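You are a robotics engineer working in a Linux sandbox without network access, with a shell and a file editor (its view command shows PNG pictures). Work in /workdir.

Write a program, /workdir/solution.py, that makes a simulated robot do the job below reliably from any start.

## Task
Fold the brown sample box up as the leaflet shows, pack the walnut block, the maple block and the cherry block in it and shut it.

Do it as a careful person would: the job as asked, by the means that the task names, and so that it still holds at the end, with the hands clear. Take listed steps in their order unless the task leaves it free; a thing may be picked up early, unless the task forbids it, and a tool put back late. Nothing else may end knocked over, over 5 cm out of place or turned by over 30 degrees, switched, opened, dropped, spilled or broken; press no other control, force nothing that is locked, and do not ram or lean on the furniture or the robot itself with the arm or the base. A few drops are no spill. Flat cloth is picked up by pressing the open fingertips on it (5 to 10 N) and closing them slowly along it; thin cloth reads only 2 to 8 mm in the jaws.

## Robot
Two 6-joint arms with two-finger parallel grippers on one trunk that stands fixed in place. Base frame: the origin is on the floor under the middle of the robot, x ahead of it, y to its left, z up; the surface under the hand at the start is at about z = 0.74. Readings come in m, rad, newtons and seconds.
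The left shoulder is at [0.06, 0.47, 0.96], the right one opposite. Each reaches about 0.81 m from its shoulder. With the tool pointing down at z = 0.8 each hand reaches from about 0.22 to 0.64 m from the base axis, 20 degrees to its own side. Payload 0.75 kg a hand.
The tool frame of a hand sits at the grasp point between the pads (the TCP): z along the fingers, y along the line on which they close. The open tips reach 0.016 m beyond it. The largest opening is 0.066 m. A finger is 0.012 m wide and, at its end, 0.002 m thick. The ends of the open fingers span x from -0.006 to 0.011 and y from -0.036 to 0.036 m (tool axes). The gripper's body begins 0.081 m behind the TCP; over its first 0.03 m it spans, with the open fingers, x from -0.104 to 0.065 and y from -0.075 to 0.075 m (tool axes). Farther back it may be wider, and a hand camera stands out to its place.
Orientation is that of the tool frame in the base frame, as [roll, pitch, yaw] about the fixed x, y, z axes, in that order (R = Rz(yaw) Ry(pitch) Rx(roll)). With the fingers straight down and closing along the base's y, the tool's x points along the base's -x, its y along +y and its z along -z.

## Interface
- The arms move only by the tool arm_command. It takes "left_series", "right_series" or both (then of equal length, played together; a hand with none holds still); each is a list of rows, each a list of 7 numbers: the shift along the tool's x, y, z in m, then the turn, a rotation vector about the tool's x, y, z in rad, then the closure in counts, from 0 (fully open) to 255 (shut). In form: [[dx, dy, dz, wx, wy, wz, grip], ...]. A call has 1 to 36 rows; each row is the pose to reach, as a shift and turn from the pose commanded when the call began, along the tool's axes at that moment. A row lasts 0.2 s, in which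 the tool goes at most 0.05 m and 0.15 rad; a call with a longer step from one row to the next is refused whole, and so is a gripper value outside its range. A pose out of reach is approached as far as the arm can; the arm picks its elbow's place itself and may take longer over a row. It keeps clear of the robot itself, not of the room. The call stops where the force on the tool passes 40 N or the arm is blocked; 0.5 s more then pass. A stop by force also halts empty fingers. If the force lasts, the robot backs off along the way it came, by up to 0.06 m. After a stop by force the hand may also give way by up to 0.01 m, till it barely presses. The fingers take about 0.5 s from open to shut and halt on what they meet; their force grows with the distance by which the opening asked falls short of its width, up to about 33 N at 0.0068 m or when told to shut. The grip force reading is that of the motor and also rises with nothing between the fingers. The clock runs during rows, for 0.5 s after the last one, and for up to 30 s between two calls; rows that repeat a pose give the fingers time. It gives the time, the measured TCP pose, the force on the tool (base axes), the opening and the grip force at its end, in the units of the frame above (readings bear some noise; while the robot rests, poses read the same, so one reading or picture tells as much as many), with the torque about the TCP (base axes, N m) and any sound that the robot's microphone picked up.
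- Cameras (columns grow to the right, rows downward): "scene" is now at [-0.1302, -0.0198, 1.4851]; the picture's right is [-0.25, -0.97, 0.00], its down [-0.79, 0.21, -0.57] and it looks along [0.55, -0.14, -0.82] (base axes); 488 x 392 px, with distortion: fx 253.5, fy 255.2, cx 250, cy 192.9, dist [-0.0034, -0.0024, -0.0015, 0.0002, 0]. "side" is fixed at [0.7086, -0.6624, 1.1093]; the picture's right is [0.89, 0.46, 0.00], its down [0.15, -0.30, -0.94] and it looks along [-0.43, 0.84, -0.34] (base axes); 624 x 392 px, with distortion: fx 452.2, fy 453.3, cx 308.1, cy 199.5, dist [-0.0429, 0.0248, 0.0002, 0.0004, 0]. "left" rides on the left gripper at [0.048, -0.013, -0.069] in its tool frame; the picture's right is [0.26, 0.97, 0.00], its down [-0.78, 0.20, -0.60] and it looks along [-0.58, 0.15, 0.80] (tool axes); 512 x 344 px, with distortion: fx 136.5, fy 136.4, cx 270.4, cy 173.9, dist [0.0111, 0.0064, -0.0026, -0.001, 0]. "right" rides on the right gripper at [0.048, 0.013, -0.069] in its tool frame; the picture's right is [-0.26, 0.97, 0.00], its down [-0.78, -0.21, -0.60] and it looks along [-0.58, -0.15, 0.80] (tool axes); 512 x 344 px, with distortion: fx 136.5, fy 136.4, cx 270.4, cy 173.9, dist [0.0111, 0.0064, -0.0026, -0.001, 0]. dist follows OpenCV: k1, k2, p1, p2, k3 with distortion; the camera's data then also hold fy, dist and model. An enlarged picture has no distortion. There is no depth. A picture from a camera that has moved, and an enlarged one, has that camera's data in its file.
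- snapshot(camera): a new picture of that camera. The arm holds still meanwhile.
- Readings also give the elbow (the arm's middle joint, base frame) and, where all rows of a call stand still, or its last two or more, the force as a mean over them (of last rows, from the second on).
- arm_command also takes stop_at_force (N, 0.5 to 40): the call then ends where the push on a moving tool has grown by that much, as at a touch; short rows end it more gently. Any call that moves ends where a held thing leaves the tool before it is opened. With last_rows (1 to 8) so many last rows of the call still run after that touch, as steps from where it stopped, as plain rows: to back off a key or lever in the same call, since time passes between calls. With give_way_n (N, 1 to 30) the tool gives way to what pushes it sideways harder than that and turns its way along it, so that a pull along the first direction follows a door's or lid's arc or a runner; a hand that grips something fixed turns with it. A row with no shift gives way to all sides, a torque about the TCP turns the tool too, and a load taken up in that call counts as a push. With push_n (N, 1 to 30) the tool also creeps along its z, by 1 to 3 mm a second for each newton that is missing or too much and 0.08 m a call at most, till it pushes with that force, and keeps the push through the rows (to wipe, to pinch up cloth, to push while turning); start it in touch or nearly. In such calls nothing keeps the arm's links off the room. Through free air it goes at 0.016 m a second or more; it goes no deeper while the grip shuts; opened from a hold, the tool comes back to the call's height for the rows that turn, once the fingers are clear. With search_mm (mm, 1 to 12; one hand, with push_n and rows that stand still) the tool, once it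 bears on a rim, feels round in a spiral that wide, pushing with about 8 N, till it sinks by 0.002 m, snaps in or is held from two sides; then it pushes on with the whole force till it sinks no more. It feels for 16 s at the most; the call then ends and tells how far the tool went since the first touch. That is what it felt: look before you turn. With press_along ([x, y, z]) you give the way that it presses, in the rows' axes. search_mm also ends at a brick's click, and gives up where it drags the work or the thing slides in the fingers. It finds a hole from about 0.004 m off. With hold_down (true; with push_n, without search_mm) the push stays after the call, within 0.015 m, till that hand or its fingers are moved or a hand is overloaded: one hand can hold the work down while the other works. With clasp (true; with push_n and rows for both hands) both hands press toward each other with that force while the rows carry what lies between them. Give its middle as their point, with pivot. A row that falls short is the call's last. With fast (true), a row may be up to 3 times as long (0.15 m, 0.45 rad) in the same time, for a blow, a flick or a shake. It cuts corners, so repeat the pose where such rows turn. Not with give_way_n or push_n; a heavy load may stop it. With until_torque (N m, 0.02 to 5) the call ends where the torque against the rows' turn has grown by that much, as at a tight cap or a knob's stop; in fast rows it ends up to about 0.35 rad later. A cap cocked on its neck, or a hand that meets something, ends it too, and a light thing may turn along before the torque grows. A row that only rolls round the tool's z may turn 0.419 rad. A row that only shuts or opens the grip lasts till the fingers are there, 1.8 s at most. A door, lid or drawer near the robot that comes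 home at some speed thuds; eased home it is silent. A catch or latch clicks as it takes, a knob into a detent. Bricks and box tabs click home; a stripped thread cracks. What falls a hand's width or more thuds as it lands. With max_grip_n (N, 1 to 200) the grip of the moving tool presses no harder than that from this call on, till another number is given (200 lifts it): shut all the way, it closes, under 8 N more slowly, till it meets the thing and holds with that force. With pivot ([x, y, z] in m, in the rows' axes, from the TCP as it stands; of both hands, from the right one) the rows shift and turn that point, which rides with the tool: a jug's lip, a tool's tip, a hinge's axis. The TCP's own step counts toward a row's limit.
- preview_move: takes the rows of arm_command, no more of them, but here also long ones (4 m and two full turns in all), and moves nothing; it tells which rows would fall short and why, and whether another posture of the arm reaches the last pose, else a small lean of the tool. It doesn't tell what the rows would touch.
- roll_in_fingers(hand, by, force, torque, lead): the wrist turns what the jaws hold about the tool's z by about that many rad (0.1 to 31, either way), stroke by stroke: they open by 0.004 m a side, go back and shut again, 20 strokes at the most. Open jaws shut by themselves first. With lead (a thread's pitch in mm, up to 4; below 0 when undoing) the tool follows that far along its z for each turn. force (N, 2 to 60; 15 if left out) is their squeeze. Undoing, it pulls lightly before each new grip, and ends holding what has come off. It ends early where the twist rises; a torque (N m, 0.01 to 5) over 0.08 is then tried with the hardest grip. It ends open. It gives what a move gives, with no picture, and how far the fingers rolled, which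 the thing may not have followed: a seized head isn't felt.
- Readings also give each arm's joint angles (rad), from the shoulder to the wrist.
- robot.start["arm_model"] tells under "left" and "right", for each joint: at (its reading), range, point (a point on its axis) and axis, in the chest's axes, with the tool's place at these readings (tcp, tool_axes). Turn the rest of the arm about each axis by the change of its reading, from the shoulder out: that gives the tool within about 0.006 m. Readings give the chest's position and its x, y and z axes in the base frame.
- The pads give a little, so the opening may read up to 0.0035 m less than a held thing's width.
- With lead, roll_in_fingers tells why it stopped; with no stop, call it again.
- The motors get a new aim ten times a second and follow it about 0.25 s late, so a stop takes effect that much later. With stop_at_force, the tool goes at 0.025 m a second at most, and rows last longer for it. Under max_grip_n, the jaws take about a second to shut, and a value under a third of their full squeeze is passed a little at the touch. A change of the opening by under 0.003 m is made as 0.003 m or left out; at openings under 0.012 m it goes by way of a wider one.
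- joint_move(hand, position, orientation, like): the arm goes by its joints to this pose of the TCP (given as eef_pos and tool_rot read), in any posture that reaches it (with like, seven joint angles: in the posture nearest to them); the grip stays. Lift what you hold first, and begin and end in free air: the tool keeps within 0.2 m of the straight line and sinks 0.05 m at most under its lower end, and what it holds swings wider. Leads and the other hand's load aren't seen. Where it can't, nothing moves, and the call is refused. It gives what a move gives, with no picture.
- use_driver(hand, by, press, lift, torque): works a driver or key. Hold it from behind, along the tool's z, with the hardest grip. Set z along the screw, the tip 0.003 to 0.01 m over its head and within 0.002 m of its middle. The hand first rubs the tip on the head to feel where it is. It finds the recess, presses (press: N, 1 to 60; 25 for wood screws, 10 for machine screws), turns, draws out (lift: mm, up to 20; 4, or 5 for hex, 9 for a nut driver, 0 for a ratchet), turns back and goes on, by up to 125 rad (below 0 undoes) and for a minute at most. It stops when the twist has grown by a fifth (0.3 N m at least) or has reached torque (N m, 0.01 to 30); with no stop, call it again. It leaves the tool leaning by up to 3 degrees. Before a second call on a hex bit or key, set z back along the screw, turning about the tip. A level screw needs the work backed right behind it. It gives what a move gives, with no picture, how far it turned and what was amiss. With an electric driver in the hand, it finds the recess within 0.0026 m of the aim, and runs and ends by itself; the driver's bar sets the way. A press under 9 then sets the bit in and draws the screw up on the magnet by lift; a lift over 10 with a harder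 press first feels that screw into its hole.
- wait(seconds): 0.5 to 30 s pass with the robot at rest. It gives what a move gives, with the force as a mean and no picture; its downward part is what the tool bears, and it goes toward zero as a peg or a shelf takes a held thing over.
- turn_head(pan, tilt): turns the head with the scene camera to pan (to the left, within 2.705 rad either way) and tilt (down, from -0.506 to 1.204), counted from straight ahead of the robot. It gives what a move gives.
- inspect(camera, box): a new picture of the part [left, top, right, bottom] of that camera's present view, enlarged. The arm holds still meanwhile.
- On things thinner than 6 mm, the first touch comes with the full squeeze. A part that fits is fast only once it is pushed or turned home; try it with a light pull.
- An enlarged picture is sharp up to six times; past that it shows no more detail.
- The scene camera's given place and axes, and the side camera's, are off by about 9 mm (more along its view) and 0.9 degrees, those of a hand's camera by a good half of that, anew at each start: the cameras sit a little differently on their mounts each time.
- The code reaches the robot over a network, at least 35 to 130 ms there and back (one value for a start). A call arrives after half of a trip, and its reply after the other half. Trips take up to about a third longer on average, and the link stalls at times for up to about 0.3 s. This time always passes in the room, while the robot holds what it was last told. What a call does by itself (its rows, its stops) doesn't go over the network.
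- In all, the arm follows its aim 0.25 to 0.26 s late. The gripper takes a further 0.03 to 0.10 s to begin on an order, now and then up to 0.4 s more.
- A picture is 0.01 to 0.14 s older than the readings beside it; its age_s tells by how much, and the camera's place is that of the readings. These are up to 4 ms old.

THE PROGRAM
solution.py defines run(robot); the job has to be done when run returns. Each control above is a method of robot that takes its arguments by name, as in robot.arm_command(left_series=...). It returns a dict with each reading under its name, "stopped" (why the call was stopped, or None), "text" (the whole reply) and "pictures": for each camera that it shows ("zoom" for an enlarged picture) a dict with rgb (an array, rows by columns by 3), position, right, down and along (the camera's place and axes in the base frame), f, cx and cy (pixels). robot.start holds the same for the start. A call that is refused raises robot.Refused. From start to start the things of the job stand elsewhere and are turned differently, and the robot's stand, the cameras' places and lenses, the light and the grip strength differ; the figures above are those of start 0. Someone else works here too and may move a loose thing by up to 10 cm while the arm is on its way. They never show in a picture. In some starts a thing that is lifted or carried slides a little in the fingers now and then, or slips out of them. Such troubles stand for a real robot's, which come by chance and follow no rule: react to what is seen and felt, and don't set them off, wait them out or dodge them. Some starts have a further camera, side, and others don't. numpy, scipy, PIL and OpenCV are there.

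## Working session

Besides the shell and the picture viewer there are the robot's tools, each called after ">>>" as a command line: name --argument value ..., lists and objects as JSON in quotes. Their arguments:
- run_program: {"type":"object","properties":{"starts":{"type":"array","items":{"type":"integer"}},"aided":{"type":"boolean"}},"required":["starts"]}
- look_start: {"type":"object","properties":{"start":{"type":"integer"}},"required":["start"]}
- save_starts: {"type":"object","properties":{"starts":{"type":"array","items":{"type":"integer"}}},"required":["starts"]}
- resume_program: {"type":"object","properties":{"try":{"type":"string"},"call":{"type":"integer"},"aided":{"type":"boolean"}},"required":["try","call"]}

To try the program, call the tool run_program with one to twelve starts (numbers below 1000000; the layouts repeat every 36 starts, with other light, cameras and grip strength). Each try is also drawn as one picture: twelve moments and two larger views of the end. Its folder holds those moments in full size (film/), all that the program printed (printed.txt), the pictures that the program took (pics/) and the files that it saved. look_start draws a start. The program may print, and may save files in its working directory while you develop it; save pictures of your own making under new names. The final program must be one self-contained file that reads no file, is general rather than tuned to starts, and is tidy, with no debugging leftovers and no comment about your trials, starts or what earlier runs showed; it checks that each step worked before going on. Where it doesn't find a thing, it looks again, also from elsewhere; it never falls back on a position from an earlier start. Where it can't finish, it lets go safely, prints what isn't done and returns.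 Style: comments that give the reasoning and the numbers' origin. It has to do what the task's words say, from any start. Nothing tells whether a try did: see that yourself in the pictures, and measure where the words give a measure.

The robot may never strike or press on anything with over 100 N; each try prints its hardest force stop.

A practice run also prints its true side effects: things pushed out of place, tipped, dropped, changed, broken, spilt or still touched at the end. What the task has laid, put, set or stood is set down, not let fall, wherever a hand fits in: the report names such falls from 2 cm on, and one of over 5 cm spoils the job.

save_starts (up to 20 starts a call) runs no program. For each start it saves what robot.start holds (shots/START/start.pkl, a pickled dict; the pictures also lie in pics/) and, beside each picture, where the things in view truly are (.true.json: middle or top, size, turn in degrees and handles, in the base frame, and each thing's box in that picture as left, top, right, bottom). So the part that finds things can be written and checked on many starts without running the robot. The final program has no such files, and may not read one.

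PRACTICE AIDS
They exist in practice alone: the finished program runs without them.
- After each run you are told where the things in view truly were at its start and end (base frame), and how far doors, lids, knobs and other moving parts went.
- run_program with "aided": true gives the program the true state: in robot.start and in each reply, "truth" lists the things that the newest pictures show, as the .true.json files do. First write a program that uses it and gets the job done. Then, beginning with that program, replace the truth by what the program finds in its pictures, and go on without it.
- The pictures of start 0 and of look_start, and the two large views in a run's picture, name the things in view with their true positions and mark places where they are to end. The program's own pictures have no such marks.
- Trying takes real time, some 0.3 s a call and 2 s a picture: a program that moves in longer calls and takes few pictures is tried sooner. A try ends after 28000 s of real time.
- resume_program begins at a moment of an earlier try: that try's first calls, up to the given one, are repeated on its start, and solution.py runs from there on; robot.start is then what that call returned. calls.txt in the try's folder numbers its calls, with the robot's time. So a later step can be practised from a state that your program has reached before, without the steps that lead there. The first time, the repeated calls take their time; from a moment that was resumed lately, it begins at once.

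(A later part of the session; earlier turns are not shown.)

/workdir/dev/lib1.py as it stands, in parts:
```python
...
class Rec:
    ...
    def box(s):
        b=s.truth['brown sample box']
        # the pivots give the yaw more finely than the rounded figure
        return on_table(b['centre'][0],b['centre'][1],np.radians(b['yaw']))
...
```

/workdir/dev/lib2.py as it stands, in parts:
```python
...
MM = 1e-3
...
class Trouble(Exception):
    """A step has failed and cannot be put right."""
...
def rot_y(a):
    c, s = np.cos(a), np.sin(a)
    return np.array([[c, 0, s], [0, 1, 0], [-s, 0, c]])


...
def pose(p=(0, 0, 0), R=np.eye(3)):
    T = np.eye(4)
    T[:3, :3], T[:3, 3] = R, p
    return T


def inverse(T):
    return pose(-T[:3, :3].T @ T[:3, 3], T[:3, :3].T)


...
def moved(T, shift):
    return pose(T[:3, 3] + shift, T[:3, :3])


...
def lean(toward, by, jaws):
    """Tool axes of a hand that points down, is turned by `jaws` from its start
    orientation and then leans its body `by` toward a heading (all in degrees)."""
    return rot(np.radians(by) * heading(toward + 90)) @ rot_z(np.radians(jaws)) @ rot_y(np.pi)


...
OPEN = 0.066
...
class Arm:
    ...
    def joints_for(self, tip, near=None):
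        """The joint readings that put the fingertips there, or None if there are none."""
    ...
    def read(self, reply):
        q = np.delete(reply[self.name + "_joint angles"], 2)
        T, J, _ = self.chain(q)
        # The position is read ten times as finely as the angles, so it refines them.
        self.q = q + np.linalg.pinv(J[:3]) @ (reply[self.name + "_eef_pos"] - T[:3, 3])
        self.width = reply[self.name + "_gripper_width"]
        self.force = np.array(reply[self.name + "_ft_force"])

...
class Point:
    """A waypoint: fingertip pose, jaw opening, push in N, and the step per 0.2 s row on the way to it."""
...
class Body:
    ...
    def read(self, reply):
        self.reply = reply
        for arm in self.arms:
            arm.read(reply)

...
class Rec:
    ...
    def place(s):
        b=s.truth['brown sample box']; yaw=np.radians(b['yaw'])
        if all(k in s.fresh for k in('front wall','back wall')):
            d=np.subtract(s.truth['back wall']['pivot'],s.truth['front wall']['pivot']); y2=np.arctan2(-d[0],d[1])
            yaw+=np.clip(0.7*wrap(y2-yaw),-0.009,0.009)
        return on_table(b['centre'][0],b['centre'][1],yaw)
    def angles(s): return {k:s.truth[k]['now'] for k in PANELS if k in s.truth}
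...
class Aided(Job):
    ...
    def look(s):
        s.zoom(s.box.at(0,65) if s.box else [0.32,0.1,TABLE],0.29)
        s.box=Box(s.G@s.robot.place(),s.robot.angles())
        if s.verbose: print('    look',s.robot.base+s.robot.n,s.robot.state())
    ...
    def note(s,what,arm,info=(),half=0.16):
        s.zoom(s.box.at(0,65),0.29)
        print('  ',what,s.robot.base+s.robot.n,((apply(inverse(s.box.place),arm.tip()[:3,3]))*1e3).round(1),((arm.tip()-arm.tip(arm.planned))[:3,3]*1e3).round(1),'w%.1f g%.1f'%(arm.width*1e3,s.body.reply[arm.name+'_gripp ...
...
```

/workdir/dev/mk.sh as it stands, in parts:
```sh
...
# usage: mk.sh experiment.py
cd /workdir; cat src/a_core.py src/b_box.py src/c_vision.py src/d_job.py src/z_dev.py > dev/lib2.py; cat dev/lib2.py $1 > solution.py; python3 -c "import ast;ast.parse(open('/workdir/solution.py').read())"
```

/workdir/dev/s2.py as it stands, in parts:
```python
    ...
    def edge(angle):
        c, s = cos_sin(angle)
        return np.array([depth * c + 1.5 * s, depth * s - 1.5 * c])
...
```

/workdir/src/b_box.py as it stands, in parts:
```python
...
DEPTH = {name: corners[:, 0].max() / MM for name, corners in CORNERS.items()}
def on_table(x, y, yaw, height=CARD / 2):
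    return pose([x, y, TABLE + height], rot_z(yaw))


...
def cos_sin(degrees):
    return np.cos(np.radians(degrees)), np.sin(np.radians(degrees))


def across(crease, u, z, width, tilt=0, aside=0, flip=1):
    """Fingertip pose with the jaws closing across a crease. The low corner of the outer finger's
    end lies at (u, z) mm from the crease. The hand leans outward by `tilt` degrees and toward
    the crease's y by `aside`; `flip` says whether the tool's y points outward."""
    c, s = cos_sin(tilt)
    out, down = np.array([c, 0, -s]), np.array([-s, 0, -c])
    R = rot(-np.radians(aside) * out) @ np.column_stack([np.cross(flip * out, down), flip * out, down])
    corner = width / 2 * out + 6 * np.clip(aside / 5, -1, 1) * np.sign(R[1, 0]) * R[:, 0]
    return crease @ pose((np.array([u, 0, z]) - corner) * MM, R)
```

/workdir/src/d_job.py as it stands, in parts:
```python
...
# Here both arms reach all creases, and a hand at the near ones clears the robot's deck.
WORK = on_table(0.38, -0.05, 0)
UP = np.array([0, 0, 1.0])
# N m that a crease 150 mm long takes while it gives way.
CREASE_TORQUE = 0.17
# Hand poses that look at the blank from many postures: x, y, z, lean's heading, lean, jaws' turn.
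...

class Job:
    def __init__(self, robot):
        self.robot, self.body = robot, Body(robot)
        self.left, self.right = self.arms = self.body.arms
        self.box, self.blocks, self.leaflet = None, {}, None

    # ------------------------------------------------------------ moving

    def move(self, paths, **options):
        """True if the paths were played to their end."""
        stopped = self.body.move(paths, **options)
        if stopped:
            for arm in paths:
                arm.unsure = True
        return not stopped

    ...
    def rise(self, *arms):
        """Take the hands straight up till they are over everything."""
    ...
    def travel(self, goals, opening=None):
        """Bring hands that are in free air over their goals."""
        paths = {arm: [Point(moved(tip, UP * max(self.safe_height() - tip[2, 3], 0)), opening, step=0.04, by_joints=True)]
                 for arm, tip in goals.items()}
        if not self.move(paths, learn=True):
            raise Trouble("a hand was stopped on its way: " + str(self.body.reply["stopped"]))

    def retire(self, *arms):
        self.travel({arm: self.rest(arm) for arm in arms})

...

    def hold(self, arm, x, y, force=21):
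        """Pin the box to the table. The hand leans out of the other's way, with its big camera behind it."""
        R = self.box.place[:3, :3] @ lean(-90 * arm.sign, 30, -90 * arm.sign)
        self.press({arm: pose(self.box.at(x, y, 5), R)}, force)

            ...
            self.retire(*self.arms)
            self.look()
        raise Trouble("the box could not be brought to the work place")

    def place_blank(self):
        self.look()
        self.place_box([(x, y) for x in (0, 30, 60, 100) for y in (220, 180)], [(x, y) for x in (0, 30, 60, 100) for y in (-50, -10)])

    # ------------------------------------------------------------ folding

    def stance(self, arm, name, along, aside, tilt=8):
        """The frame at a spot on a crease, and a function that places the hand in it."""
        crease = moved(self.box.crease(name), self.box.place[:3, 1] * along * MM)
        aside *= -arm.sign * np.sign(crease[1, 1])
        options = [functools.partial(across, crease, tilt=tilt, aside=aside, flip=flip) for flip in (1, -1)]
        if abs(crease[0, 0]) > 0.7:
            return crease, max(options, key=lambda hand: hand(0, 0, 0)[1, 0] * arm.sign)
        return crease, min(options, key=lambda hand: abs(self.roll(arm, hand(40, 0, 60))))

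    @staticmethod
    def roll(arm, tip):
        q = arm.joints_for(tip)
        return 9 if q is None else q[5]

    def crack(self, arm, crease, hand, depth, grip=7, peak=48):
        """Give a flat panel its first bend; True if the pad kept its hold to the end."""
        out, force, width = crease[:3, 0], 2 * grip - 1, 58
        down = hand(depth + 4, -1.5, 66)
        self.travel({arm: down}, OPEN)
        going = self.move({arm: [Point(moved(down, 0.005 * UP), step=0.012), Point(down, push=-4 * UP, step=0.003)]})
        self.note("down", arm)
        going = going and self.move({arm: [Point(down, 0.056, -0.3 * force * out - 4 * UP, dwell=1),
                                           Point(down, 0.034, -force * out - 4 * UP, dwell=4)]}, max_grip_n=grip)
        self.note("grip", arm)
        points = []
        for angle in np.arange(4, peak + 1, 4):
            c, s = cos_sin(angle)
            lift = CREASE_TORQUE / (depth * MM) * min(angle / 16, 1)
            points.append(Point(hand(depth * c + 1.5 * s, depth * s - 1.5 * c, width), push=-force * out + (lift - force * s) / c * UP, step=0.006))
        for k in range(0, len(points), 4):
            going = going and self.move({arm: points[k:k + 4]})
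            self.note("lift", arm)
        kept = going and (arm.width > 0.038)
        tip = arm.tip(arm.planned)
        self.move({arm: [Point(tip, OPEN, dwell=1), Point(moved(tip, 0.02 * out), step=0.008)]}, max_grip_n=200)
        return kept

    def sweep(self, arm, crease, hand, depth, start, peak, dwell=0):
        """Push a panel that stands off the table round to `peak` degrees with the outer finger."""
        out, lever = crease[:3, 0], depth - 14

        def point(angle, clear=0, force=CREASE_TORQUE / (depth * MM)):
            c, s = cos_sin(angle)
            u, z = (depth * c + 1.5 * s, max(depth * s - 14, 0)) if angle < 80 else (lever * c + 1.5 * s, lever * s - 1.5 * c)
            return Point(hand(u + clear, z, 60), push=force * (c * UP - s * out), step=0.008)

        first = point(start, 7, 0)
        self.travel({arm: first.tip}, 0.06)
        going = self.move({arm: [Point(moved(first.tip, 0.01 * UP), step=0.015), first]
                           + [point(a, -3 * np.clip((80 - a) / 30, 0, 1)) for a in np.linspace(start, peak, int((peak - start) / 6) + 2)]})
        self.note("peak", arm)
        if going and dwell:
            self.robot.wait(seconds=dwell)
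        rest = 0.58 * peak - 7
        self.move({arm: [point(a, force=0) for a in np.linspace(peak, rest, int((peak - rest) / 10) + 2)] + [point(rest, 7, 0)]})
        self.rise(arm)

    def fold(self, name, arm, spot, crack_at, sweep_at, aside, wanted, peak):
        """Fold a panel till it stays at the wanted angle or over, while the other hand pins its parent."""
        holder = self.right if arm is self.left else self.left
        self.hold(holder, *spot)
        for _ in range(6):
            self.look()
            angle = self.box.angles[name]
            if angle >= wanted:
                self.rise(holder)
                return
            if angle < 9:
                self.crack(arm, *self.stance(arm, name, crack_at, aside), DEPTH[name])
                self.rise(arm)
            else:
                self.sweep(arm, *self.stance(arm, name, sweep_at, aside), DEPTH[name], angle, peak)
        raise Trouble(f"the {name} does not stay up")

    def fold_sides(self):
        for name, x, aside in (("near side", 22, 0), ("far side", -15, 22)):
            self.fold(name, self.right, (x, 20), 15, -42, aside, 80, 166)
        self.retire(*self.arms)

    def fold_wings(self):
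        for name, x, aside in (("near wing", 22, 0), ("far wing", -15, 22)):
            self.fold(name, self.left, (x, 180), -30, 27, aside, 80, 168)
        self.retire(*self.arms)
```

```bash
cd /workdir; cat dev/e9.py dev/e6.py; cat dev/prim.py
```

```text
def run(robot):
    robot,body,G=resume(robot,'/workdir/runs/007_start1/log.pkl')
    L,R=body.arms
    try:
        robot.turn_head(pan=0.0,tilt=1.0)
        for arm,p,head,r,f,ho,hp,hR in ((R,(81.5,-30),0,45.1,-1,L,(-55,-25),lean(100,30,-90)),(L,(77,215),0,37.4,1,R,(-55,195),lean(-100,35,90))):
            robot.snapshot(camera='scene'); B=G@robot.box(); F=frame(B,p,head); print('---',p)
            def rep(t):
                zoom(robot,F[:3,3],0.16)
                print(t,'w %.1f'%(arm.width*1e3),toes(F,arm,f)[1],arm.force,body.reply[arm.name+'_gripper_force'],where(B,ho),robot.state())
            hold(body,ho,B,hp,hR)
            lift_edge(body,arm,F,r,f,rep); lift_off(body,arm); lift_off(body,ho)
            body.move({a:[Point(park(a),step=0.04,by_joints=True)] for a in (L,R)})
    except Exception: traceback.print_exc()
    finish(robot,body)
def run(robot):
    robot,body,G=resume(robot,'/workdir/runs/007_start1/log.pkl')
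    L,R=body.arms
    try:
        robot.turn_head(pan=0.0,tilt=1.0)
        B=G@robot.box(); P=apply(B,[0,0.28,0.01])
        Rh=lean(-110,30,70)
        body.move({R:[Point(at(B,(0,110,40),Rh),opening=0.0,step=0.035,by_joints=True),Point(at(B,(0,110,7),Rh),step=0.008),Point(at(B,(0,110,6),Rh),push=(0,0,-16),step=0.008)]})
        Rl=lean(90,52,0); f=1
        def rep(t):
            zoom(robot,P,0.1); print(t,L.width,where(B,L,f),L.force,body.reply['left_gripper_force'],robot.state())
        body.move({L:[Point(at(B,(0,322,30),Rl,f),step=0.035,by_joints=True),Point(at(B,(0,322,5),Rl,f),step=0.006),Point(at(B,(0,319,1),Rl,f),step=0.002),Point(at(B,(0,315.5,1),Rl,f),step=0.002,push=(0,-5,-2))]})
        rep('in')
        jaws(body,L,0.006,n=5); rep('lift')
        body.move({L:[Point(moved(L.tip(L.planned),[0,0.012,0.0]),step=0.005),Point(at(B,(0,325,1,),Rl,f,0.03),opening=0.03,step=0.005)]}); rep('off')
        B=G@robot.box(); F=frame(B,(0,279.2),90)
        body.move({L:[Point(at(B,(0,305,1.5),Rl,f,0.03),step=0.003)]}); rep('scoop')
        body.move({L:[Point(along(F,18,40,f),opening=0.0,step=0.004,dwell=2)]},max_grip_n=25); rep('pinch')
        body.move({L:[Point(along(F,18,a,f),step=0.006) for a in (55,70)]}); rep(70)
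        mark(robot,body,'70'); last=70
        for top in (70,90,110,130,145):
            body.move({L:[Point(along(F,18,a,f),step=0.006) for a in np.arange(last,top+1,10)]}); rep('top %d'%top)
            back=max(top*0.6,40)
            body.move({L:[Point(along(F,18,a,f),step=0.006) for a in np.linspace(top,back,4)]+[Point(along(F,20,back,f),opening=0.03,dwell=2)]}); rep('   set')
            last=robot.truth['flap']['now']
            body.move({L:[Point(along(F,18,max(last,40),f),step=0.006),Point(along(F,18,max(last,40),f),opening=0.0,dwell=3)]}); last=10*int(max(last,40)/10+1)
    except Exception: traceback.print_exc()
    finish(robot,body)
def cs(d): return np.cos(np.radians(d)),np.sin(np.radians(d))
def about_toe(F,u,b,width,f,side=0,w=3):
    "hand with the inner toe at (u,w), leaning inward by b"
    c,s=cs(b); return span(F,(u,w),(u+width*c,w+width*s),f,side)[0]
def stroke_path(F,u,r,th0,th1,b0,f,side,press,n=4):
    "inner toe fixed at u, the outer pad sticks to the panel's lower corner"
    def corner(th):
        c,s=cs(th); return np.array([r*c+1.5*s-u,1.5+r*s-1.5*c-3])
    v=corner(th0); c,s=cs(b0); up=-v[0]*s+v[1]*c
    out=[]
    for th in np.linspace(th0,th1,n+1):
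        v=corner(th); width=np.sqrt(v@v-up*up); b=np.degrees(np.arctan2(v[1],v[0])-np.arctan2(up,width))
        out.append((Point(about_toe(F,u,b,width,f,side),push=(0,0,-press),step=0.004),b,width))
    return out
def fold_up(body,arm,F,r,f,side,over,rep):
    first=True
    for u,th0,th1,b0,press in ((r-60,0,25,-2.2,18),(r-55,10,52,-1,12)):
        T=about_toe(F,u,b0,66,f,side); path=stroke_path(F,u,r,th0,th1,b0,f,side,press)
        pre=[Point(moved(T,[0,0,0.06]),opening=OPEN,step=0.035,by_joints=True)] if first else []
        body.move({arm:pre+[Point(moved(T,[0,0,0.004]),step=0.008),Point(T,step=0.002,push=(0,0,-press))]}); first=False
        body.move({arm:[Point(path[0][0].tip,opening=0.0,push=(0,0,-press),dwell=3)]},max_grip_n=11); rep('grip %.1f'%path[0][2])
        body.move({arm:[p[0] for p in path[1:]]}); rep('stroke b%.0f w%.1f'%path[-1][1:])
        T=about_toe(F,u+2,path[-1][1]-3,66,f,side,w=6)
        body.move({arm:[Point(path[-1][0].tip,opening=OPEN,step=0.004),Point(T,step=0.004,dwell=1)]})
    T=about_toe(F,-14,0,66,f,side,w=6)
    body.move({arm:[Point(T,step=0.008)]}); rep('set')
    pts=[Point(about_toe(F,-3,0,w,f,side,w=4),opening=w*MM,step=0.004) for w in (42,30,18)]+[Point(about_toe(F,-1.5,0,3,f,side,w=4.5),opening=0.0,step=0.004,dwell=3)]
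    body.move({arm:pts},max_grip_n=25); rep('pinch')
    T0=arm.tip(arm.planned); H=F@pose([0,0,1.5*MM])
    turn=lambda b:H@pose(R=rot_y(-np.radians(b)))@inverse(H)@T0
    body.move({arm:[Point(turn(b),step=0.006) for b in (over/2,over)]}); rep('over')
    T=moved(turn(over-15),[0,0,0.003])
    body.move({arm:[Point(T,step=0.006),Point(T,opening=0.03,dwell=1),Point(moved(T,[0,0,0.06]),step=0.012)]}); rep('off')
def drag(body,arm,B,B1,p,R,press=8,rep=None):
    T=at(B,(*p,3),R); T1=B1@inverse(B)@T
    body.move({arm:[Point(moved(T,[0,0,0.05]),opening=OPEN,step=0.035,by_joints=True),Point(moved(T,[0,0,0.004]),step=0.008),Point(T,step=0.002,push=(0,0,-press))]})
    if rep: rep('pressed')
    body.move({arm:[Point(T1,step=0.006,push=(0,0,-press))]})
    if rep: rep('dragged')
    body.move({arm:[Point(moved(T1,[0,0,0.04]),step=0.008)]})
def about(F,T,b):
    H=F@pose([0,0,1.5*MM]); return H@pose(R=rot_y(-np.radians(b)))@inverse(H)@T
def ear_crack(body,arm,B,sx,f,rep,angles=(25,50),grip=22,yaw=6):
    F=frame(B,(sx*81.5,-137.5),0 if sx>0 else 180)
    Fy=F@pose([1.3*MM,0,0],rot_z(sx*np.radians(yaw)))
    T=span(Fy,(0,0.3),(48,0.3),f)[0]
    body.move({arm:[Point(moved(T,[0,0,0.06]),opening=0.048,step=0.035,by_joints=True),Point(moved(T,[0,0,0.008]),step=0.008)]}); rep('above',F)
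    e=(T[:3,3]-arm.tip()[:3,3])*[1,1,0]
    body.move({arm:[Point(moved(T,e),step=0.003)]}); rep('down',F)
    T=span(Fy,(1.4,0.3),(39.5,0.3),f)[0]
    body.move({arm:[Point(T,opening=0.0,dwell=3)]},max_grip_n=grip); rep('grip',F)
    last=0
    for b in angles:
        body.move({arm:[Point(about(F,T,a),step=0.006) for a in np.linspace(last,b,3)[1:]]}); rep(b,F); last=b
    T=about(F,T,last-15)
    body.move({arm:[Point(T,step=0.006)]}); rep('back',F)
    body.move({arm:[Point(T,opening=0.044,dwell=1),Point(moved(T,-0.04*T[:3,2]),step=0.01)]}); rep('off',F)

def valley(F,r,th,f,side,u=-1.5,lift=0.5):
    "hand whose inner toe stays on the floor at u while the outer pad rides on the panel's edge"
    c,s=cs(th); x,z=r*c-(lift-1.5)*s,1.5+r*s+(lift-1.5)*c
    b=np.degrees(np.arctan2(z-3,x-u))
    return span(F,(u,3+2*max(np.sin(np.radians(b)),0)),(x,z),f,side)[0]
def crack(body,arm,F,r,f,side,rep,press=22,n1=9,n2=14,end=47,stages=(20,30)):
    T=valley(F,r,0,f,side,u=-4)
    body.move({arm:[Point(moved(T,[0,0,0.06]),opening=(r+13)*MM,step=0.035,by_joints=True),Point(moved(T,[0,0,0.005]),step=0.008),Point(T,step=0.003,push=(0,0,-6))]},max_grip_n=200); rep('down')
    jaws(body,arm,(r+4)*MM); rep('closed')
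    body.move({arm:[Point(T,push=(0,0,-press),dwell=1)]}); rep('pressed')
    jaws(body,arm,(r-4)*MM,n=4,max_grip_n=n1); rep('grip')
    body.move({arm:[Point(valley(F,r,th,f,side,u=-4),step=0.004,push=(0,0,-press)) for th in (5,10)]}); rep(10)
    jaws(body,arm,(r-4)*MM,n=2,max_grip_n=n2); rep('grip2')
    for th in (*stages,end):
        if body.move({arm:[Point(valley(F,r,th,f,side),step=0.005,push=(0,0,-press))]}): rep('STOP'); break
        rep(th)
    T=arm.tip(arm.planned)
    body.move({arm:[Point(moved(T,[0,0,0.003]),opening=OPEN),Point(moved(T,[0,0,0.003]),dwell=1)]},max_grip_n=200)
    body.move({arm:[Point(about_toe(F,-18,0,66,f,side,w=12),step=0.008)]}); rep('set')
def lift_off(body,arm,h=0.07):
    body.move({arm:[Point(moved(arm.tip(arm.planned),[0,0,h]),step=0.012)]})
def along(F,d,th,f,hand=None,side=0,off=0):
    "fingertip centre d mm from the crease on the panel at angle th; the hand lies along angle `hand`"
    hand=th if hand is None else hand
    c,s=cs(th); p=np.array([d*c+off*s,0,1.5+d*s-off*c])*MM
    c,s=cs(hand); z=np.array([-c,0,-s]); y=np.array([s,0,-c])
    return F@pose(p,rot(y*np.radians(side))@np.column_stack([np.cross(f*y,z),f*y,z]))
def hold(body,arm,B,p,R,press=20):
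    body.move({arm:[Point(at(B,(*p,70),R),opening=0.0,step=0.035,by_joints=True),Point(at(B,(*p,9),R),step=0.012),Point(at(B,(*p,4.5),R),push=(0,0,-press),step=0.004)]},max_grip_n=200)
def outer_toe(F,x,z,w,f,tilt,side=0):
    "hand leaning outward by tilt with the outer toe at (x,z)"
    c,s=cs(tilt); return span(F,(x-w*c,z+w*s),(x,z),f,side)[0]
def lift_edge(body,arm,F,r,f,rep,grip=7,N=13,tilt=8,stages=(10,20,35,55),side=0):
    out=F[:3,0]
    T=outer_toe(F,r+4,0.3,66,f,tilt,side)
    body.move({arm:[Point(moved(T,[0,0,0.07]),opening=OPEN,step=0.035,by_joints=True),Point(moved(T,[0,0,0.006]),step=0.012),Point(T,step=0.003,push=(0,0,-3))]},max_grip_n=200); rep('down')
    T=outer_toe(F,r,0.3,56,f,tilt,side); w=56
    body.move({arm:[Point(T,opening=0.054,push=-out*N*0.3+[0,0,-3],dwell=1),Point(T,opening=0.02,push=-out*N+[0,0,-3],dwell=4)]},max_grip_n=grip); rep('grip')
    last=0
    for th in stages:
        pts=[]
        for a in np.linspace(last,th,3)[1:]:
            c,s=cs(a); lift=3.8*min(a/15,1)
            pts.append(Point(outer_toe(F,r*c+1.0*s,1.5+r*s-1.0*c,w,f,tilt,side),step=0.005,push=-out*N+[0,0,(lift-N*s)/c]))
        last=th
        if body.move({arm:pts}): rep('STOP'); break
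        rep(th)
        if body.reply[arm.name+'_gripper_force']<2: break
    T=moved(arm.tip(arm.planned),out*0.0)
    body.move({arm:[Point(T,opening=OPEN,dwell=1),Point(moved(T,out*0.02),step=0.008)]},max_grip_n=200); rep('set')
```

```bash
cd /workdir; cat runs/027_start5/out.txt | cut -c1-230 | head -60; cat src/c_vision.py
```

```text
resumed /workdir/runs/025_start5/marks.pkl place_blank 0.0078
== place_blank
    look 93 [0.37, -0.016] y3 t0 
    look 99 [0.384, -0.044] y1 t0 
MARK place_blank 99 t 177
== fold_sides
    look 102 [0.384, -0.045] y1 t0 
   down 105 [-99.1  12.9   2.3] [-1.2 -2.1 -0.8] w65.8 g0.0 [-3.5 -6.9  9.9] [0.384, -0.045] y1 t0 
   grip 107 [-98.   13.3   1.4] [-0.  -1.7 -1.7] w52.3 g5.1 [-13.2  -8.9   9.4] [0.385, -0.045] y1 t0 
   lift 109 [-96.3  13.1   9.7] [ 0.3 -1.9 -5.3] w49.0 g4.5 [-10.5  -1.7 -12.4] [0.388, -0.045] y1 t0 ns=11
   lift 111 [-75.9  10.2  27.2] [16.  -4.6  0.5] w35.8 g0.0 [-2.4 -1.5 -7.9] [0.389, -0.045] y1 t0 
   lift 113 [-69.8   8.2  32.1] [14.4 -6.6 -4.5] w35.8 g0.0 [-1.7 -2.3 -8.1] [0.389, -0.045] y1 t0 
    look 116 [0.388, -0.045] y1 t0 
   down 119 [-97.4  12.8   2.4] [ 0.6 -2.2 -0.7] w65.5 g0.0 [-0.4 -0.1 12. ] [0.388, -0.045] y1 t0 
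   grip 121 [-98.1  12.7   1.5] [-0.2 -2.3 -1.6] w53.3 g4.3 [-13.8  -8.6  10.1] [0.389, -0.045] y1 t0 
   lift 123 [-96.7  13.    9.8] [-0.1 -2.  -5.3] w53.5 g5.1 [ -8.6   3.  -11.3] [0.389, -0.044] y1 t0 ns=11
   lift 125 [-76.1  10.1  28.1] [15.8 -4.7  1.5] w34.3 g0.1 [-0.3  0.  -7.6] [0.39, -0.044] y1 t0 
   lift 127 [-70.    7.5  32.1] [14.2 -7.3 -4.4] w34.3 g0.1 [-1.4 -1.6 -7.3] [0.39, -0.044] y1 t0 
    look 130 [0.39, -0.044] y1 t0 
   down 133 [-98.5  13.2   2. ] [-0.6 -1.8 -1.1] w66.0 g0.1 [ 1.2  2.7 11.3] [0.39, -0.044] y1 t0 
   grip 135 [-97.1  12.7   1.6] [ 0.8 -2.3 -1.5] w56.4 g5.1 [-9.   0.5 10. ] [0.39, -0.044] y1 t0 
   lift 137 [-96.2  13.3   9. ] [ 0.3 -1.7 -6.1] w56.2 g4.5 [ -7.    4.3 -11.3] [0.39, -0.044] y1 t0 ns=10
   lift 139 [-76.   10.3  27.4] [15.9 -4.5  0.7] w40.8 g0.1 [-2.5 -1.7 -8.6] [0.391, -0.043] y1 t0 
   lift 141 [-69.8   6.9  30.6] [14.4 -7.9 -5.9] w34.8 g0.0 [-0.9 -1.  -8.9] [0.391, -0.043] y1 t0 
    look 144 [0.391, -0.043] y1 t0 
   down 147 [-98.   13.1   2. ] [-0.1 -1.9 -1.1] w65.8 g0.1 [-1.9 -2.3  8.3] [0.391, -0.043] y1 t0 
   grip 149 [-96.2  12.6   1.8] [ 1.7 -2.4 -1.3] w58.8 g4.3 [-10.3  -2.3   8.1] [0.391, -0.043] y1 t0 
   lift 151 [-95.7  12.8   9.1] [ 0.9 -2.2 -6. ] w57.6 g4.4 [ -9.    2.  -11.4] [0.391, -0.043] y1 t0 ns=10
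   lift 153 [-75.1  11.1  28. ] [16.8 -3.7  1.3] w41.8 g0.0 [-2.  -2.4 -8.2] [0.392, -0.043] y1 t0 
   lift 155 [-70.    7.1  30.7] [14.2 -7.7 -5.8] w35.5 g0.1 [-1.3 -2.  -8.6] [0.392, -0.043] y1 t0 
    look 158 [0.392, -0.043] y1 t0 
   down 161 [-98.8  12.5   2. ] [-0.9 -2.5 -1.1] w65.8 g0.1 [-3.4 -6.3 10.5] [0.392, -0.043] y1 t0 
   grip 163 [-97.7  12.4   1.3] [ 0.3 -2.6 -1.8] w55.7 g6.0 [-9.1  3.1 10.7] [0.392, -0.043] y1 t0 
   lift 165 [-97.1  12.8   7.8] [-0.6 -2.2 -7.3] w55.7 g4.9 [-11.4  -3.5 -12.7] [0.392, -0.043] y0 t0 ns=8
   lift 167 [-75.   10.9  27.9] [16.8 -4.   1.2] w41.5 g0.1 [-1.6 -2.5 -8.4] [0.392, -0.043] y0 t0 
   lift 169 [-69.4   6.8  30.9] [14.7 -8.1 -5.6] w34.3 g0.0 [-1.4 -1.7 -7.7] [0.392, -0.043] y0 t0 
    look 172 [0.392, -0.043] y0 t0 
   down 175 [-98.1  12.7   2.1] [-0.2 -2.3 -1. ] w66.0 g0.0 [-4.5 -7.4  9.4] [0.392, -0.043] y0 t0 
   grip 177 [-97.3  12.    1.6] [ 0.6 -3.  -1.5] w55.9 g4.6 [-14.   -8.6   9.6] [0.392, -0.043] y0 t0 
   lift 179 [-96.8  12.6   8.3] [-0.2 -2.4 -6.7] w55.9 g5.2 [-11.3  -4.7 -11. ] [0.392, -0.043] y0 t0 ns=9
   lift 181 [-74.9  10.9  28.4] [17.  -4.1  1.7] w42.5 g0.0 [-0.7 -0.1 -8.2] [0.393, -0.043] y0 t0 
   lift 183 [-69.2   7.4  32.1] [14.8 -7.6 -4.5] w33.6 g0.1 [-1.5 -2.5 -8.1] [0.392, -0.043] y0 t0 
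Traceback (most recent call last):
  File "solution.py", line 984, in play
    getattr(job,step)() if isinstance(step,str) else step(job)
    ~~~~~~~~~~~~~~~~~^^
  File "solution.py", line 852, in fold_sides
    self.fold(name, self.right, (x, 20), 15, -42, aside, 80, 166)
    ~~~~~~~~~^^^^^^^^^^^^^^^^^^^^^^^^^^^^^^^^^^^^^^^^^^^^^^^^^^^^
  File "solution.py", line 848, in fold
    raise Trouble(f"the {name} does not stay up")
<run_path>.Trouble: the near side does not stay up
MARK end 185 t 265


# ---------------------------------------------------------------- pictures

OUTLINE = [(0, -176.1), (27.5, -176.1), (29.5, -179), (60.5, -179), (62.5, -176.1), (76, -176.1), (78.6, -127.1),
           (82.5, -127.1), None,
           (84.2, -127.1), (84.2, -136.7), (114.8, -136.7), (124.7, -116.9), (124.7, -78.6), (126.6, -78.6),
           (126.6, 78.6), (124.7, 78.6), (124.7, 110.3), (114.8, 130.6), (84.2, 130.6), None,
           (77.8, 133.3), (84.2, 134.4), (92.3, 139.8), (102.2, 151.5), (114.4, 172.4), (114.4, 258.4),
           (77.8, 272.4), (77.8, 279.6), (72.7, 280), (61.2, 316), (0, 316), None,
           (26.9, -77), (26.9, -72.4), (63.3, -72.4), (63.3, -77), (26.9, -77)]


def outline_samples():
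    points, normals = [], []
    for a, b in zip(OUTLINE[:-1], OUTLINE[1:]):
        if a is None or b is None or np.hypot(*np.subtract(b, a)) < 6:
            continue
        length, t = np.hypot(*np.subtract(b, a)), unit(np.subtract(b, a))
        count = max(1, int((length - 3) / 4))
        for s, side in itertools.product((np.arange(count) + 0.5) / count, (1, -1)):
            p = a + t * (1.5 + s * (length - 3))
            points.append([side * p[0] * MM, p[1] * MM, CARD / 2])
            normals.append([side * t[1], -t[0], 0])
    return np.array(points), np.array(normals)


RIM, RIM_OUT = outline_samples()


def finger_corners(side, width):
    """Corners of a finger's hull in the tip frame."""
    return np.array([[x * half * MM, side * (width / 2 + y * MM), -back * MM]
                     for back, half, inner, outer in ((0, 6, 0, 2), (16, 11.5, 0, 8), (56, 25, 4, 23), (73, 30, 6, 25), (97, 17, 6, 25))
                     for x in (-1, 1) for y in (inner, outer)])


def sample(image, uv):
    grid = np.asarray(uv, np.float32).reshape(len(uv), -1, 2)
    values = cv2.remap(image, grid[..., 0], grid[..., 1], cv2.INTER_LINEAR, borderMode=cv2.BORDER_REPLICATE)
    return values.reshape(uv.shape[:-1] + image.shape[2:])


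class View:
    """A picture and the camera that took it."""

    def __init__(self, picture):
        self.rgb = picture["rgb"].astype(np.float32)
        self.height, self.width = self.rgb.shape[:2]
        self.f = np.array([picture["f"], picture.get("fy", picture["f"])])
        self.centre = np.array([picture["cx"], picture["cy"]])
        self.dist = picture.get("dist")
        u, _, v = np.linalg.svd(np.column_stack([picture["right"], picture["down"], picture["along"]]))
        self.told = self.pose = pose(picture["position"], u @ v)
        self.free = np.ones(self.rgb.shape[:2], np.float32)
        self.warm = cv2.GaussianBlur(self.rgb[..., 0] - self.rgb[..., 2], (0, 0), 0.7)

    def lens(self, points):
        """Pixels of points given in the camera's frame."""
        xy = points[..., :2] / np.maximum(points[..., 2:], 1e-3)
        if self.dist is not None:
            k1, k2, p1, p2, k3 = self.dist
            x, y = np.moveaxis(np.clip(xy, -4, 4), -1, 0)
            r2 = x * x + y * y
            k = 1 + r2 * (k1 + r2 * (k2 + r2 * k3))
            xy = np.stack([x * k + 2 * p1 * x * y + p2 * (r2 + 2 * x * x), y * k + p1 * (r2 + 2 * y * y) + 2 * p2 * x * y], -1)
        return self.centre + self.f * xy

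    def pixels(self, points):
        return self.lens(apply(inverse(self.pose), points))

    def inside(self, uv, margin=3):
        return ((uv > margin) & (uv < [self.width - 1 - margin, self.height - 1 - margin])).all(-1)

    def hide(self, corners, margin):
        """Mark the pixels behind a convex thing as of no use."""
        local = apply(inverse(self.pose), corners)
        i, j = np.triu_indices(len(local), 1)
        dense = np.concatenate([local[i] + s * (local[j] - local[i]) for s in np.linspace(0, 1, 7)])
        dense = dense[dense[:, 2] > 0.004]
        if len(dense) > 2:
            hull = cv2.convexHull(np.clip(self.lens(dense), -3000, 3000).astype(np.int32))
            cv2.fillConvexPoly(self.free, hull, 0)
            cv2.polylines(self.free, [hull], True, 0, 2 * margin + 1)


def fit_blank(view, X, reaches=(16, 10, 6, 4, 3, 2, 2)):
    """Refine the flat blank's pose X in a camera's frame from the steps from card to table.
    Returns the pose, its information matrix, and the number and share of the rim's points that fit."""
    along = np.cross(RIM_OUT, [0, 0, 1.0])
    for reach in reaches:
        uv = view.lens(apply(X, RIM))
        t = unit(view.lens(apply(X, RIM + 1e-4 * along)) - uv)
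        n = np.column_stack([t[:, 1], -t[:, 0]])
        n *= np.sign(((view.lens(apply(X, RIM + 1e-4 * RIM_OUT)) - uv) * n).sum(1))[:, None]
        steps = np.arange(-reach - 1, reach + 1.01, 0.5)
        line = uv[:, None] + n[:, None] * steps[:, None]
        warm = sample(view.warm, line)
        drop = (warm[:, :-2] - warm[:, 2:]) * (sample(view.free, line)[:, 1:-1] > 0.99)
        i, k = np.arange(len(uv)), np.clip(drop.argmax(1), 1, drop.shape[1] - 2)
        a, b, c = drop[i, k - 1], drop[i, k], drop[i, k + 1]
        edge = uv + n * (steps[k + 1] + 0.25 * np.clip((a - c) / np.minimum(a - 2 * b + c, -1e-6), -2, 2))[:, None]
        seen = (apply(X, RIM)[:, 2] > 0.02) & view.inside(uv) & (sample(view.free, uv[:, None])[:, 0] > 0.99)
        used = seen & (b > 3)
        if used.sum() < 20:
            return X, np.zeros((6, 6)), 0, 0
        for _ in range(4):
            local = apply(X, RIM)
            miss = ((edge - view.lens(local)) * n).sum(1)
            slope = np.column_stack([((view.lens(local + d) - view.lens(local)) * n).sum(1) / 1e-5 for d in 1e-5 * np.eye(3)])
            J = np.hstack([slope, np.cross(local, slope)])
            weight = used / (1 + (miss / max(0.4, reach / 4)) ** 2)
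            information = J.T @ (J * weight[:, None])
            damping = np.diag([1e4] * 3 + [1e2] * 3) * (reach / 4) ** 2 * (10 if reach > 5 else 1)
            X = twist(np.linalg.solve(information + damping, J.T @ (weight * miss))) @ X
    good = (used & (np.abs(miss) < 1)).sum()
    return X, information, good, good / seen.sum()


def search_blank(view, X):
    """As fit_blank, from a guess that may be some degrees off: first try turns of the camera."""
    best = []
    for a, b in itertools.product(np.radians(np.arange(-10, 10.1, 1.25)), repeat=2):
        Y = pose(R=rot([a, b, 0])) @ X
        local = apply(Y, RIM)
        uv = view.lens(local)
        n = unit(view.lens(apply(Y, RIM + 1e-4 * RIM_OUT)) - uv)
        pair = np.stack([uv - 4 * n, uv + 4 * n], 1)
        seen = (local[:, 2] > 0.02) & view.inside(uv) & (sample(view.free, pair).min(1) > 0.99)
        best.append((np.clip(-np.diff(sample(view.warm, pair))[:, 0], -20, 20) @ seen, a, b))
    fits = [fit_blank(view, pose(R=rot([a, b, 0])) @ X) for _, a, b in sorted(best)[-3:] + [(0, 0, 0)]]
    return max(fits, key=lambda fit: fit[2] * fit[3])


def calibrate(arms, shots, blank):
    """Fit joint offsets, base shift and camera mount of both arms, and the blank's place,
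    to shots of (arm, joints, camera in the tip frame as told, blank in the camera, information)."""
    spread = np.r_[np.tile(np.r_[[0.012, 0.012, 0.015, 0.04, 0.04, 0.04], [0.006] * 3, [0.005] * 3, [0.008] * 3], 2), 0.03, 0.03, 0.1]
    floor = np.diag([0.0004 ** 2] * 3 + [0.0015 ** 2] * 3)
    roots = [np.linalg.cholesky(np.linalg.inv(0.4 * np.linalg.inv(s[4] + np.eye(6)) + floor)).T for s in shots]

    def take(x):
        x = x * spread
        for arm, part in zip(arms, (x[:15], x[15:30])):
            arm.offsets, arm.shift, arm.mount = part[:6], part[6:9], twist(part[9:])
        return on_table(*(blank + x[30:]))

    def misses(x):
        B = take(x)
        return np.concatenate([x] + [root @ untwist(X @ inverse(B) @ arm.tip(q) @ camera @ arm.mount)
                                     for root, (arm, q, camera, X, _) in zip(roots, shots)])

    fit = least_squares(misses, np.zeros(33), method="lm")
    return take(fit.x), np.sqrt((fit.fun[33:].reshape(-1, 6) ** 2).mean(1))
```

View /workdir/start0/pics/000_scene.png

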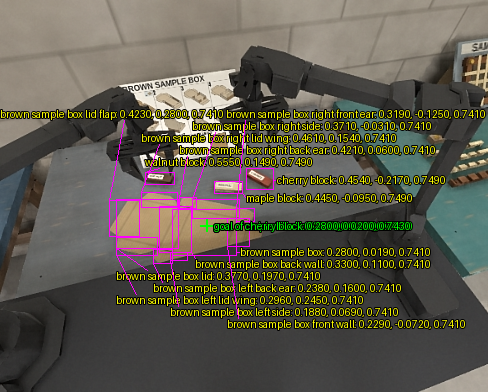

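```bash
cd /workdir
python3 - <<'E'
s=open('src/d_job.py').read()
i=s.index("    # ------------------------------------------------------------ folding")
s=s[:i]+'''    # ------------------------------------------------------------ folding

    def stance(self, arm, name, along, aside=0, tilt=8, back=0):
        """The frame at a spot on a crease (or `back` mm behind it), and a function that places the hand in it."""
        crease = self.box.crease(name)
        lengthwise = self.box.place[:3, int(abs(crease[0, 0]) > 0.7)]
        crease = moved(crease, (lengthwise * along - crease[:3, 0] * back) * MM)
        aside *= -arm.sign * np.sign(crease[1, 1])
        options = [functools.partial(across, crease, tilt=tilt, aside=aside, flip=flip) for flip in (1, -1)]
        if abs(crease[0, 0]) > 0.7:
            return crease, max(options, key=lambda hand: hand(0, 0, 0)[1, 0] * arm.sign)
        return crease, min(options, key=lambda hand: abs(self.wrist_roll(arm, hand(40, 0, 60))))

    @staticmethod
    def wrist_roll(arm, tip):
        q = arm.joints_for(tip)
        return 9 if q is None else q[5]

    def push_over(self, arm, crease, hand, depth, start, peak, grip=7):
        """Take a panel from `start` to `peak` degrees with the outer finger, and let it spring back."""
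        out, force, lever = crease[:3, 0], 1.6 * grip, depth - 14
        low = min(depth * cos_sin(start)[1], 14)

        def point(angle, clear=0, pushing=True):
            c, s = cos_sin(angle)
            late = 1 if start > 35 else np.clip((angle - 45) / 25, 0, 1)
            under = low + (14 - low) * late
            u, z = (depth * c - 0.14 * under, depth * s - under) if angle < 82 else (lever * c, lever * s)
            bend = CREASE_TORQUE * min((angle - start) / 14, 1) / ((depth if angle < 82 else lever) * MM)
            push = late * bend * (c * UP - s * out) + (1 - late) * ((bend - force * s) / max(c, 0.3) * UP - force * out)
            return Point(hand(u + 1.5 * s + clear, z - 1.5 * c, 56 - 12 * late), push=push * pushing, step=0.008)

        first = point(start)
        gap = moved(first.tip, out * (0.006 if start > 35 else 0))
        touch = -4 * UP if low < 14 else 0 * UP
        self.travel({arm: gap}, OPEN)
        going = self.move({arm: [Point(moved(gap, 0.006 * UP), step=0.012), Point(gap, push=touch, step=0.003)]})
        self.note("down", arm)
        going = going and self.move({arm: [Point(gap, 0.056, 0.3 * first.push + touch, dwell=1),
                                           Point(first.tip, 0.044, first.push + touch, dwell=3)]}, max_grip_n=grip)
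        self.note("grip", arm)
        step = 0.005 / (depth * MM)
        arc = np.linspace(start, peak, int(np.radians(peak - start) / step) + 2)[1:]
        for part in np.array_split(arc, 4 if self.slow else 1):
            going = going and self.move({arm: [point(angle) for angle in part]})
            self.note("arc %.0f" % part[-1], arm)
        rest = set_after(peak)
        if going:
            self.move({arm: [point(angle, 0, False) for angle in np.linspace(peak, rest, int((peak - rest) / 8) + 2)[1:]]})
        tip = arm.tip(arm.planned)
        self.move({arm: [Point(moved(tip, 0.005 * out), OPEN, dwell=1)]}, max_grip_n=200)
        self.rise(arm)

    def lever_up(self):
        """First bend of the far side: it is pinned, and the rest of the blank is raised by the opposite edge."""
        self.hold(self.right, 97, 30, 15)
        self.push_over(self.left, *self.stance(self.left, "near side", 30, back=163), 163 + DEPTH["near side"], 0, 42)
        self.rise(self.right)

    def pinch(self, arm, name, along, aside=0):
        """Take a standing wall by its faces; returns the hand's pose."""
        angle, reach = self.box.angles[name], DEPTH[name] - 22
        c, s = cos_sin(angle)
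        tip = self.stance(arm, name, along, aside, 90 - angle)[1](reach * c, reach * s - 2, 0)
        self.travel({arm: tip}, 0.03)
        self.move({arm: [Point(tip, step=0.012), Point(tip, 0.0, dwell=3)]}, max_grip_n=25)
        return tip

    def tip_over(self, name, spot, handle, along, by=42):
        """First bend of a panel that the left hand pins, while the right raises the box by a wall."""
        self.hold(self.left, *spot, 15)
        tip = self.pinch(self.right, handle, along, 10)
        self.note("pinch", self.right)

        def at(angle):
            return Point(turn(self.box.crease(name), -angle) @ turn(self.box.crease(handle), -0.4 * angle) @ tip, step=0.012)

        self.move({self.right: [at(a) for a in np.linspace(0, by, 8)[1:]]})
        self.note("rolled", self.right)
        self.move({self.right: [at(a) for a in np.linspace(by, set_after(by), 5)[1:]]})
        self.move({self.right: [Point(at(set_after(by)).tip, 0.03, dwell=1)]}, max_grip_n=200)
        self.move({self.right: [Point(self.right.tip(self.right.planned) @ pose([0, 0, -0.04]), step=0.012)]})
        self.rise(self.left)

    def sweep(self, name, arm, spot, along, aside, peak):
        """Fold a panel that stands off the table, while the other hand pins its parent."""
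        holder = self.right if arm is self.left else self.left
        self.hold(holder, *spot)
        self.look()
        self.push_over(arm, *self.stance(arm, name, along, aside), DEPTH[name], self.box.angles[name], peak)
        self.rise(holder)

    def until(self, name, angle, action, tries=3):
        """Repeat an action till the panel stays at this angle or over."""
        for _ in range(tries):
            if self.box.angles[name] >= angle:
                return
            action()
            self.retire(*self.arms)
            self.look()
        if self.box.angles[name] < angle:
            raise Trouble(f"the {name} does not stay up")

    def far_side(self):
        self.until("far side", 8, self.lever_up)
        self.until("far side", 78, lambda: self.sweep("far side", self.right, (-15, 20), -42, 15, 164))

    def near_side(self):
        self.until("near side", 8, lambda: self.tip_over("near side", (-97, 30), "far side", 10))
        self.until("near side", 78, lambda: self.sweep("near side", self.right, (22, 20), -42, 0, 164))

    def wings(self):
        self.until("near wing", 8, lambda: self.tip_over("near wing", (-90, 185), "far side", 55))
        self.until("far wing", 8, lambda: self.tip_over("far wing", (90, 185), "near side", 55))
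        self.until("near wing", 80, lambda: self.sweep("near wing", self.left, (22, 180), 27, 0, 168))
        self.until("far wing", 80, lambda: self.sweep("far wing", self.left, (-15, 180), 27, 15, 168))
'''
s=s.replace("WORK = on_table(0.38, -0.05, 0)","WORK = on_table(0.38, -0.108, 0)").replace("CREASE_TORQUE = 0.17","CREASE_TORQUE = 0.24")
s=s.replace("def hold(self, arm, x, y, force=21):","def hold(self, arm, x, y, by=30, force=21):").replace("lean(-90 * arm.sign, 30, -90 * arm.sign)\n","lean(-90 * arm.sign, by, -90 * arm.sign)\n")
s=s.replace("class Job:\n","class Job:\n    slow = True\n\n")
open('src/d_job.py','w').write(s)
s=open('src/b_box.py').read()
s=s.replace("def across(",'''def turn(crease, degrees):
    """The motion that folds by so many degrees about a crease."""
    return crease @ pose(R=rot_y(-np.radians(degrees))) @ inverse(crease)


def set_after(peak):
    """The angle at which a crease stays after it was bent to `peak` degrees (measured on this card)."""
    return 0.58 * peak - 7


def across(''')
open('src/b_box.py','w').write(s)
E
cat /tmp/fake.py /tmp/t3.py
```

```text
# kinematic dry run: checks only that the code runs and the poses are reachable
import sys,pickle,json,glob
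exec(open('/workdir/solution.py').read())
class Fake:
    Refused=Exception
    def __init__(s,n):
        s.start=pickle.load(open(f'/workdir/shots/{n}/start.pkl','rb'))
def dry(n,fn):
    f=Fake(n); job=Job(f); body=job.body
    T={}
    for g in glob.glob(f'/workdir/shots/{n}/pics/*.true.json'):
        for t in json.load(open(g))['things']: T[t['name']]=t
    b=T['brown sample box']; job.box=Box(on_table(*b['centre'][:2],np.radians(b['yaw'])))
    job.blocks={k:on_table(*T[k+' block']['centre'][:2],np.radians(T[k+' block']['yaw']),0.009) for k in BLOCKS}
    my=b['centre'][1]*0.6+0.05
    job.leaflet=(max(0.58,max(outline(p,BLOCK/2)[:,0].max() for p in job.blocks.values())+0.02),my-0.21,my+0.21)
    job.nrows=0
    def move(paths,**o):
        for arm,pts in paths.items():
            rows=Body.rows(arm,pts); arm.planned=arm.q=rows[-1][0]; arm.opening=rows[-1][1]; arm.width=max(arm.opening,0.035); job.nrows+=len(rows)
        return None
    body.move=move; job.look=job.find_blocks=lambda *a,**k:None; job.note=lambda *a,**k:print('   ',a[0],np.round(a[2],1) if len(a)>2 else ''); job.still_there=lambda *a:True
    for a in job.arms: a.planned=a.q=a.joints_for(job.rest(a))
    fn(job)
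exec(open('/tmp/fake.py').read())
def g(job):
    job.box=Box(WORK); job.note=lambda *a:None
    c,s=job.crack,job.sweep; cur=[None]
    st=job.stance
    def stance(arm,name,*a): cur[0]=name; F,h=st(arm,name,*a); print(name,job.left.planned.round(2),arm.joints_for(h(45,0,60)).round(2),h(45,0,60)[:3,0].round(2),h(45,0,60)[:3,2].round(2)); return F,h
    def crack(*a): c(*a); job.box.angles[cur[0]]=20
    def sweep(*a): s(*a); job.box.angles[cur[0]]=88
    job.stance,job.crack,job.sweep=stance,crack,sweep
    job.fold_sides(); job.fold_wings(); print(job.nrows)
dry(1,g)
```

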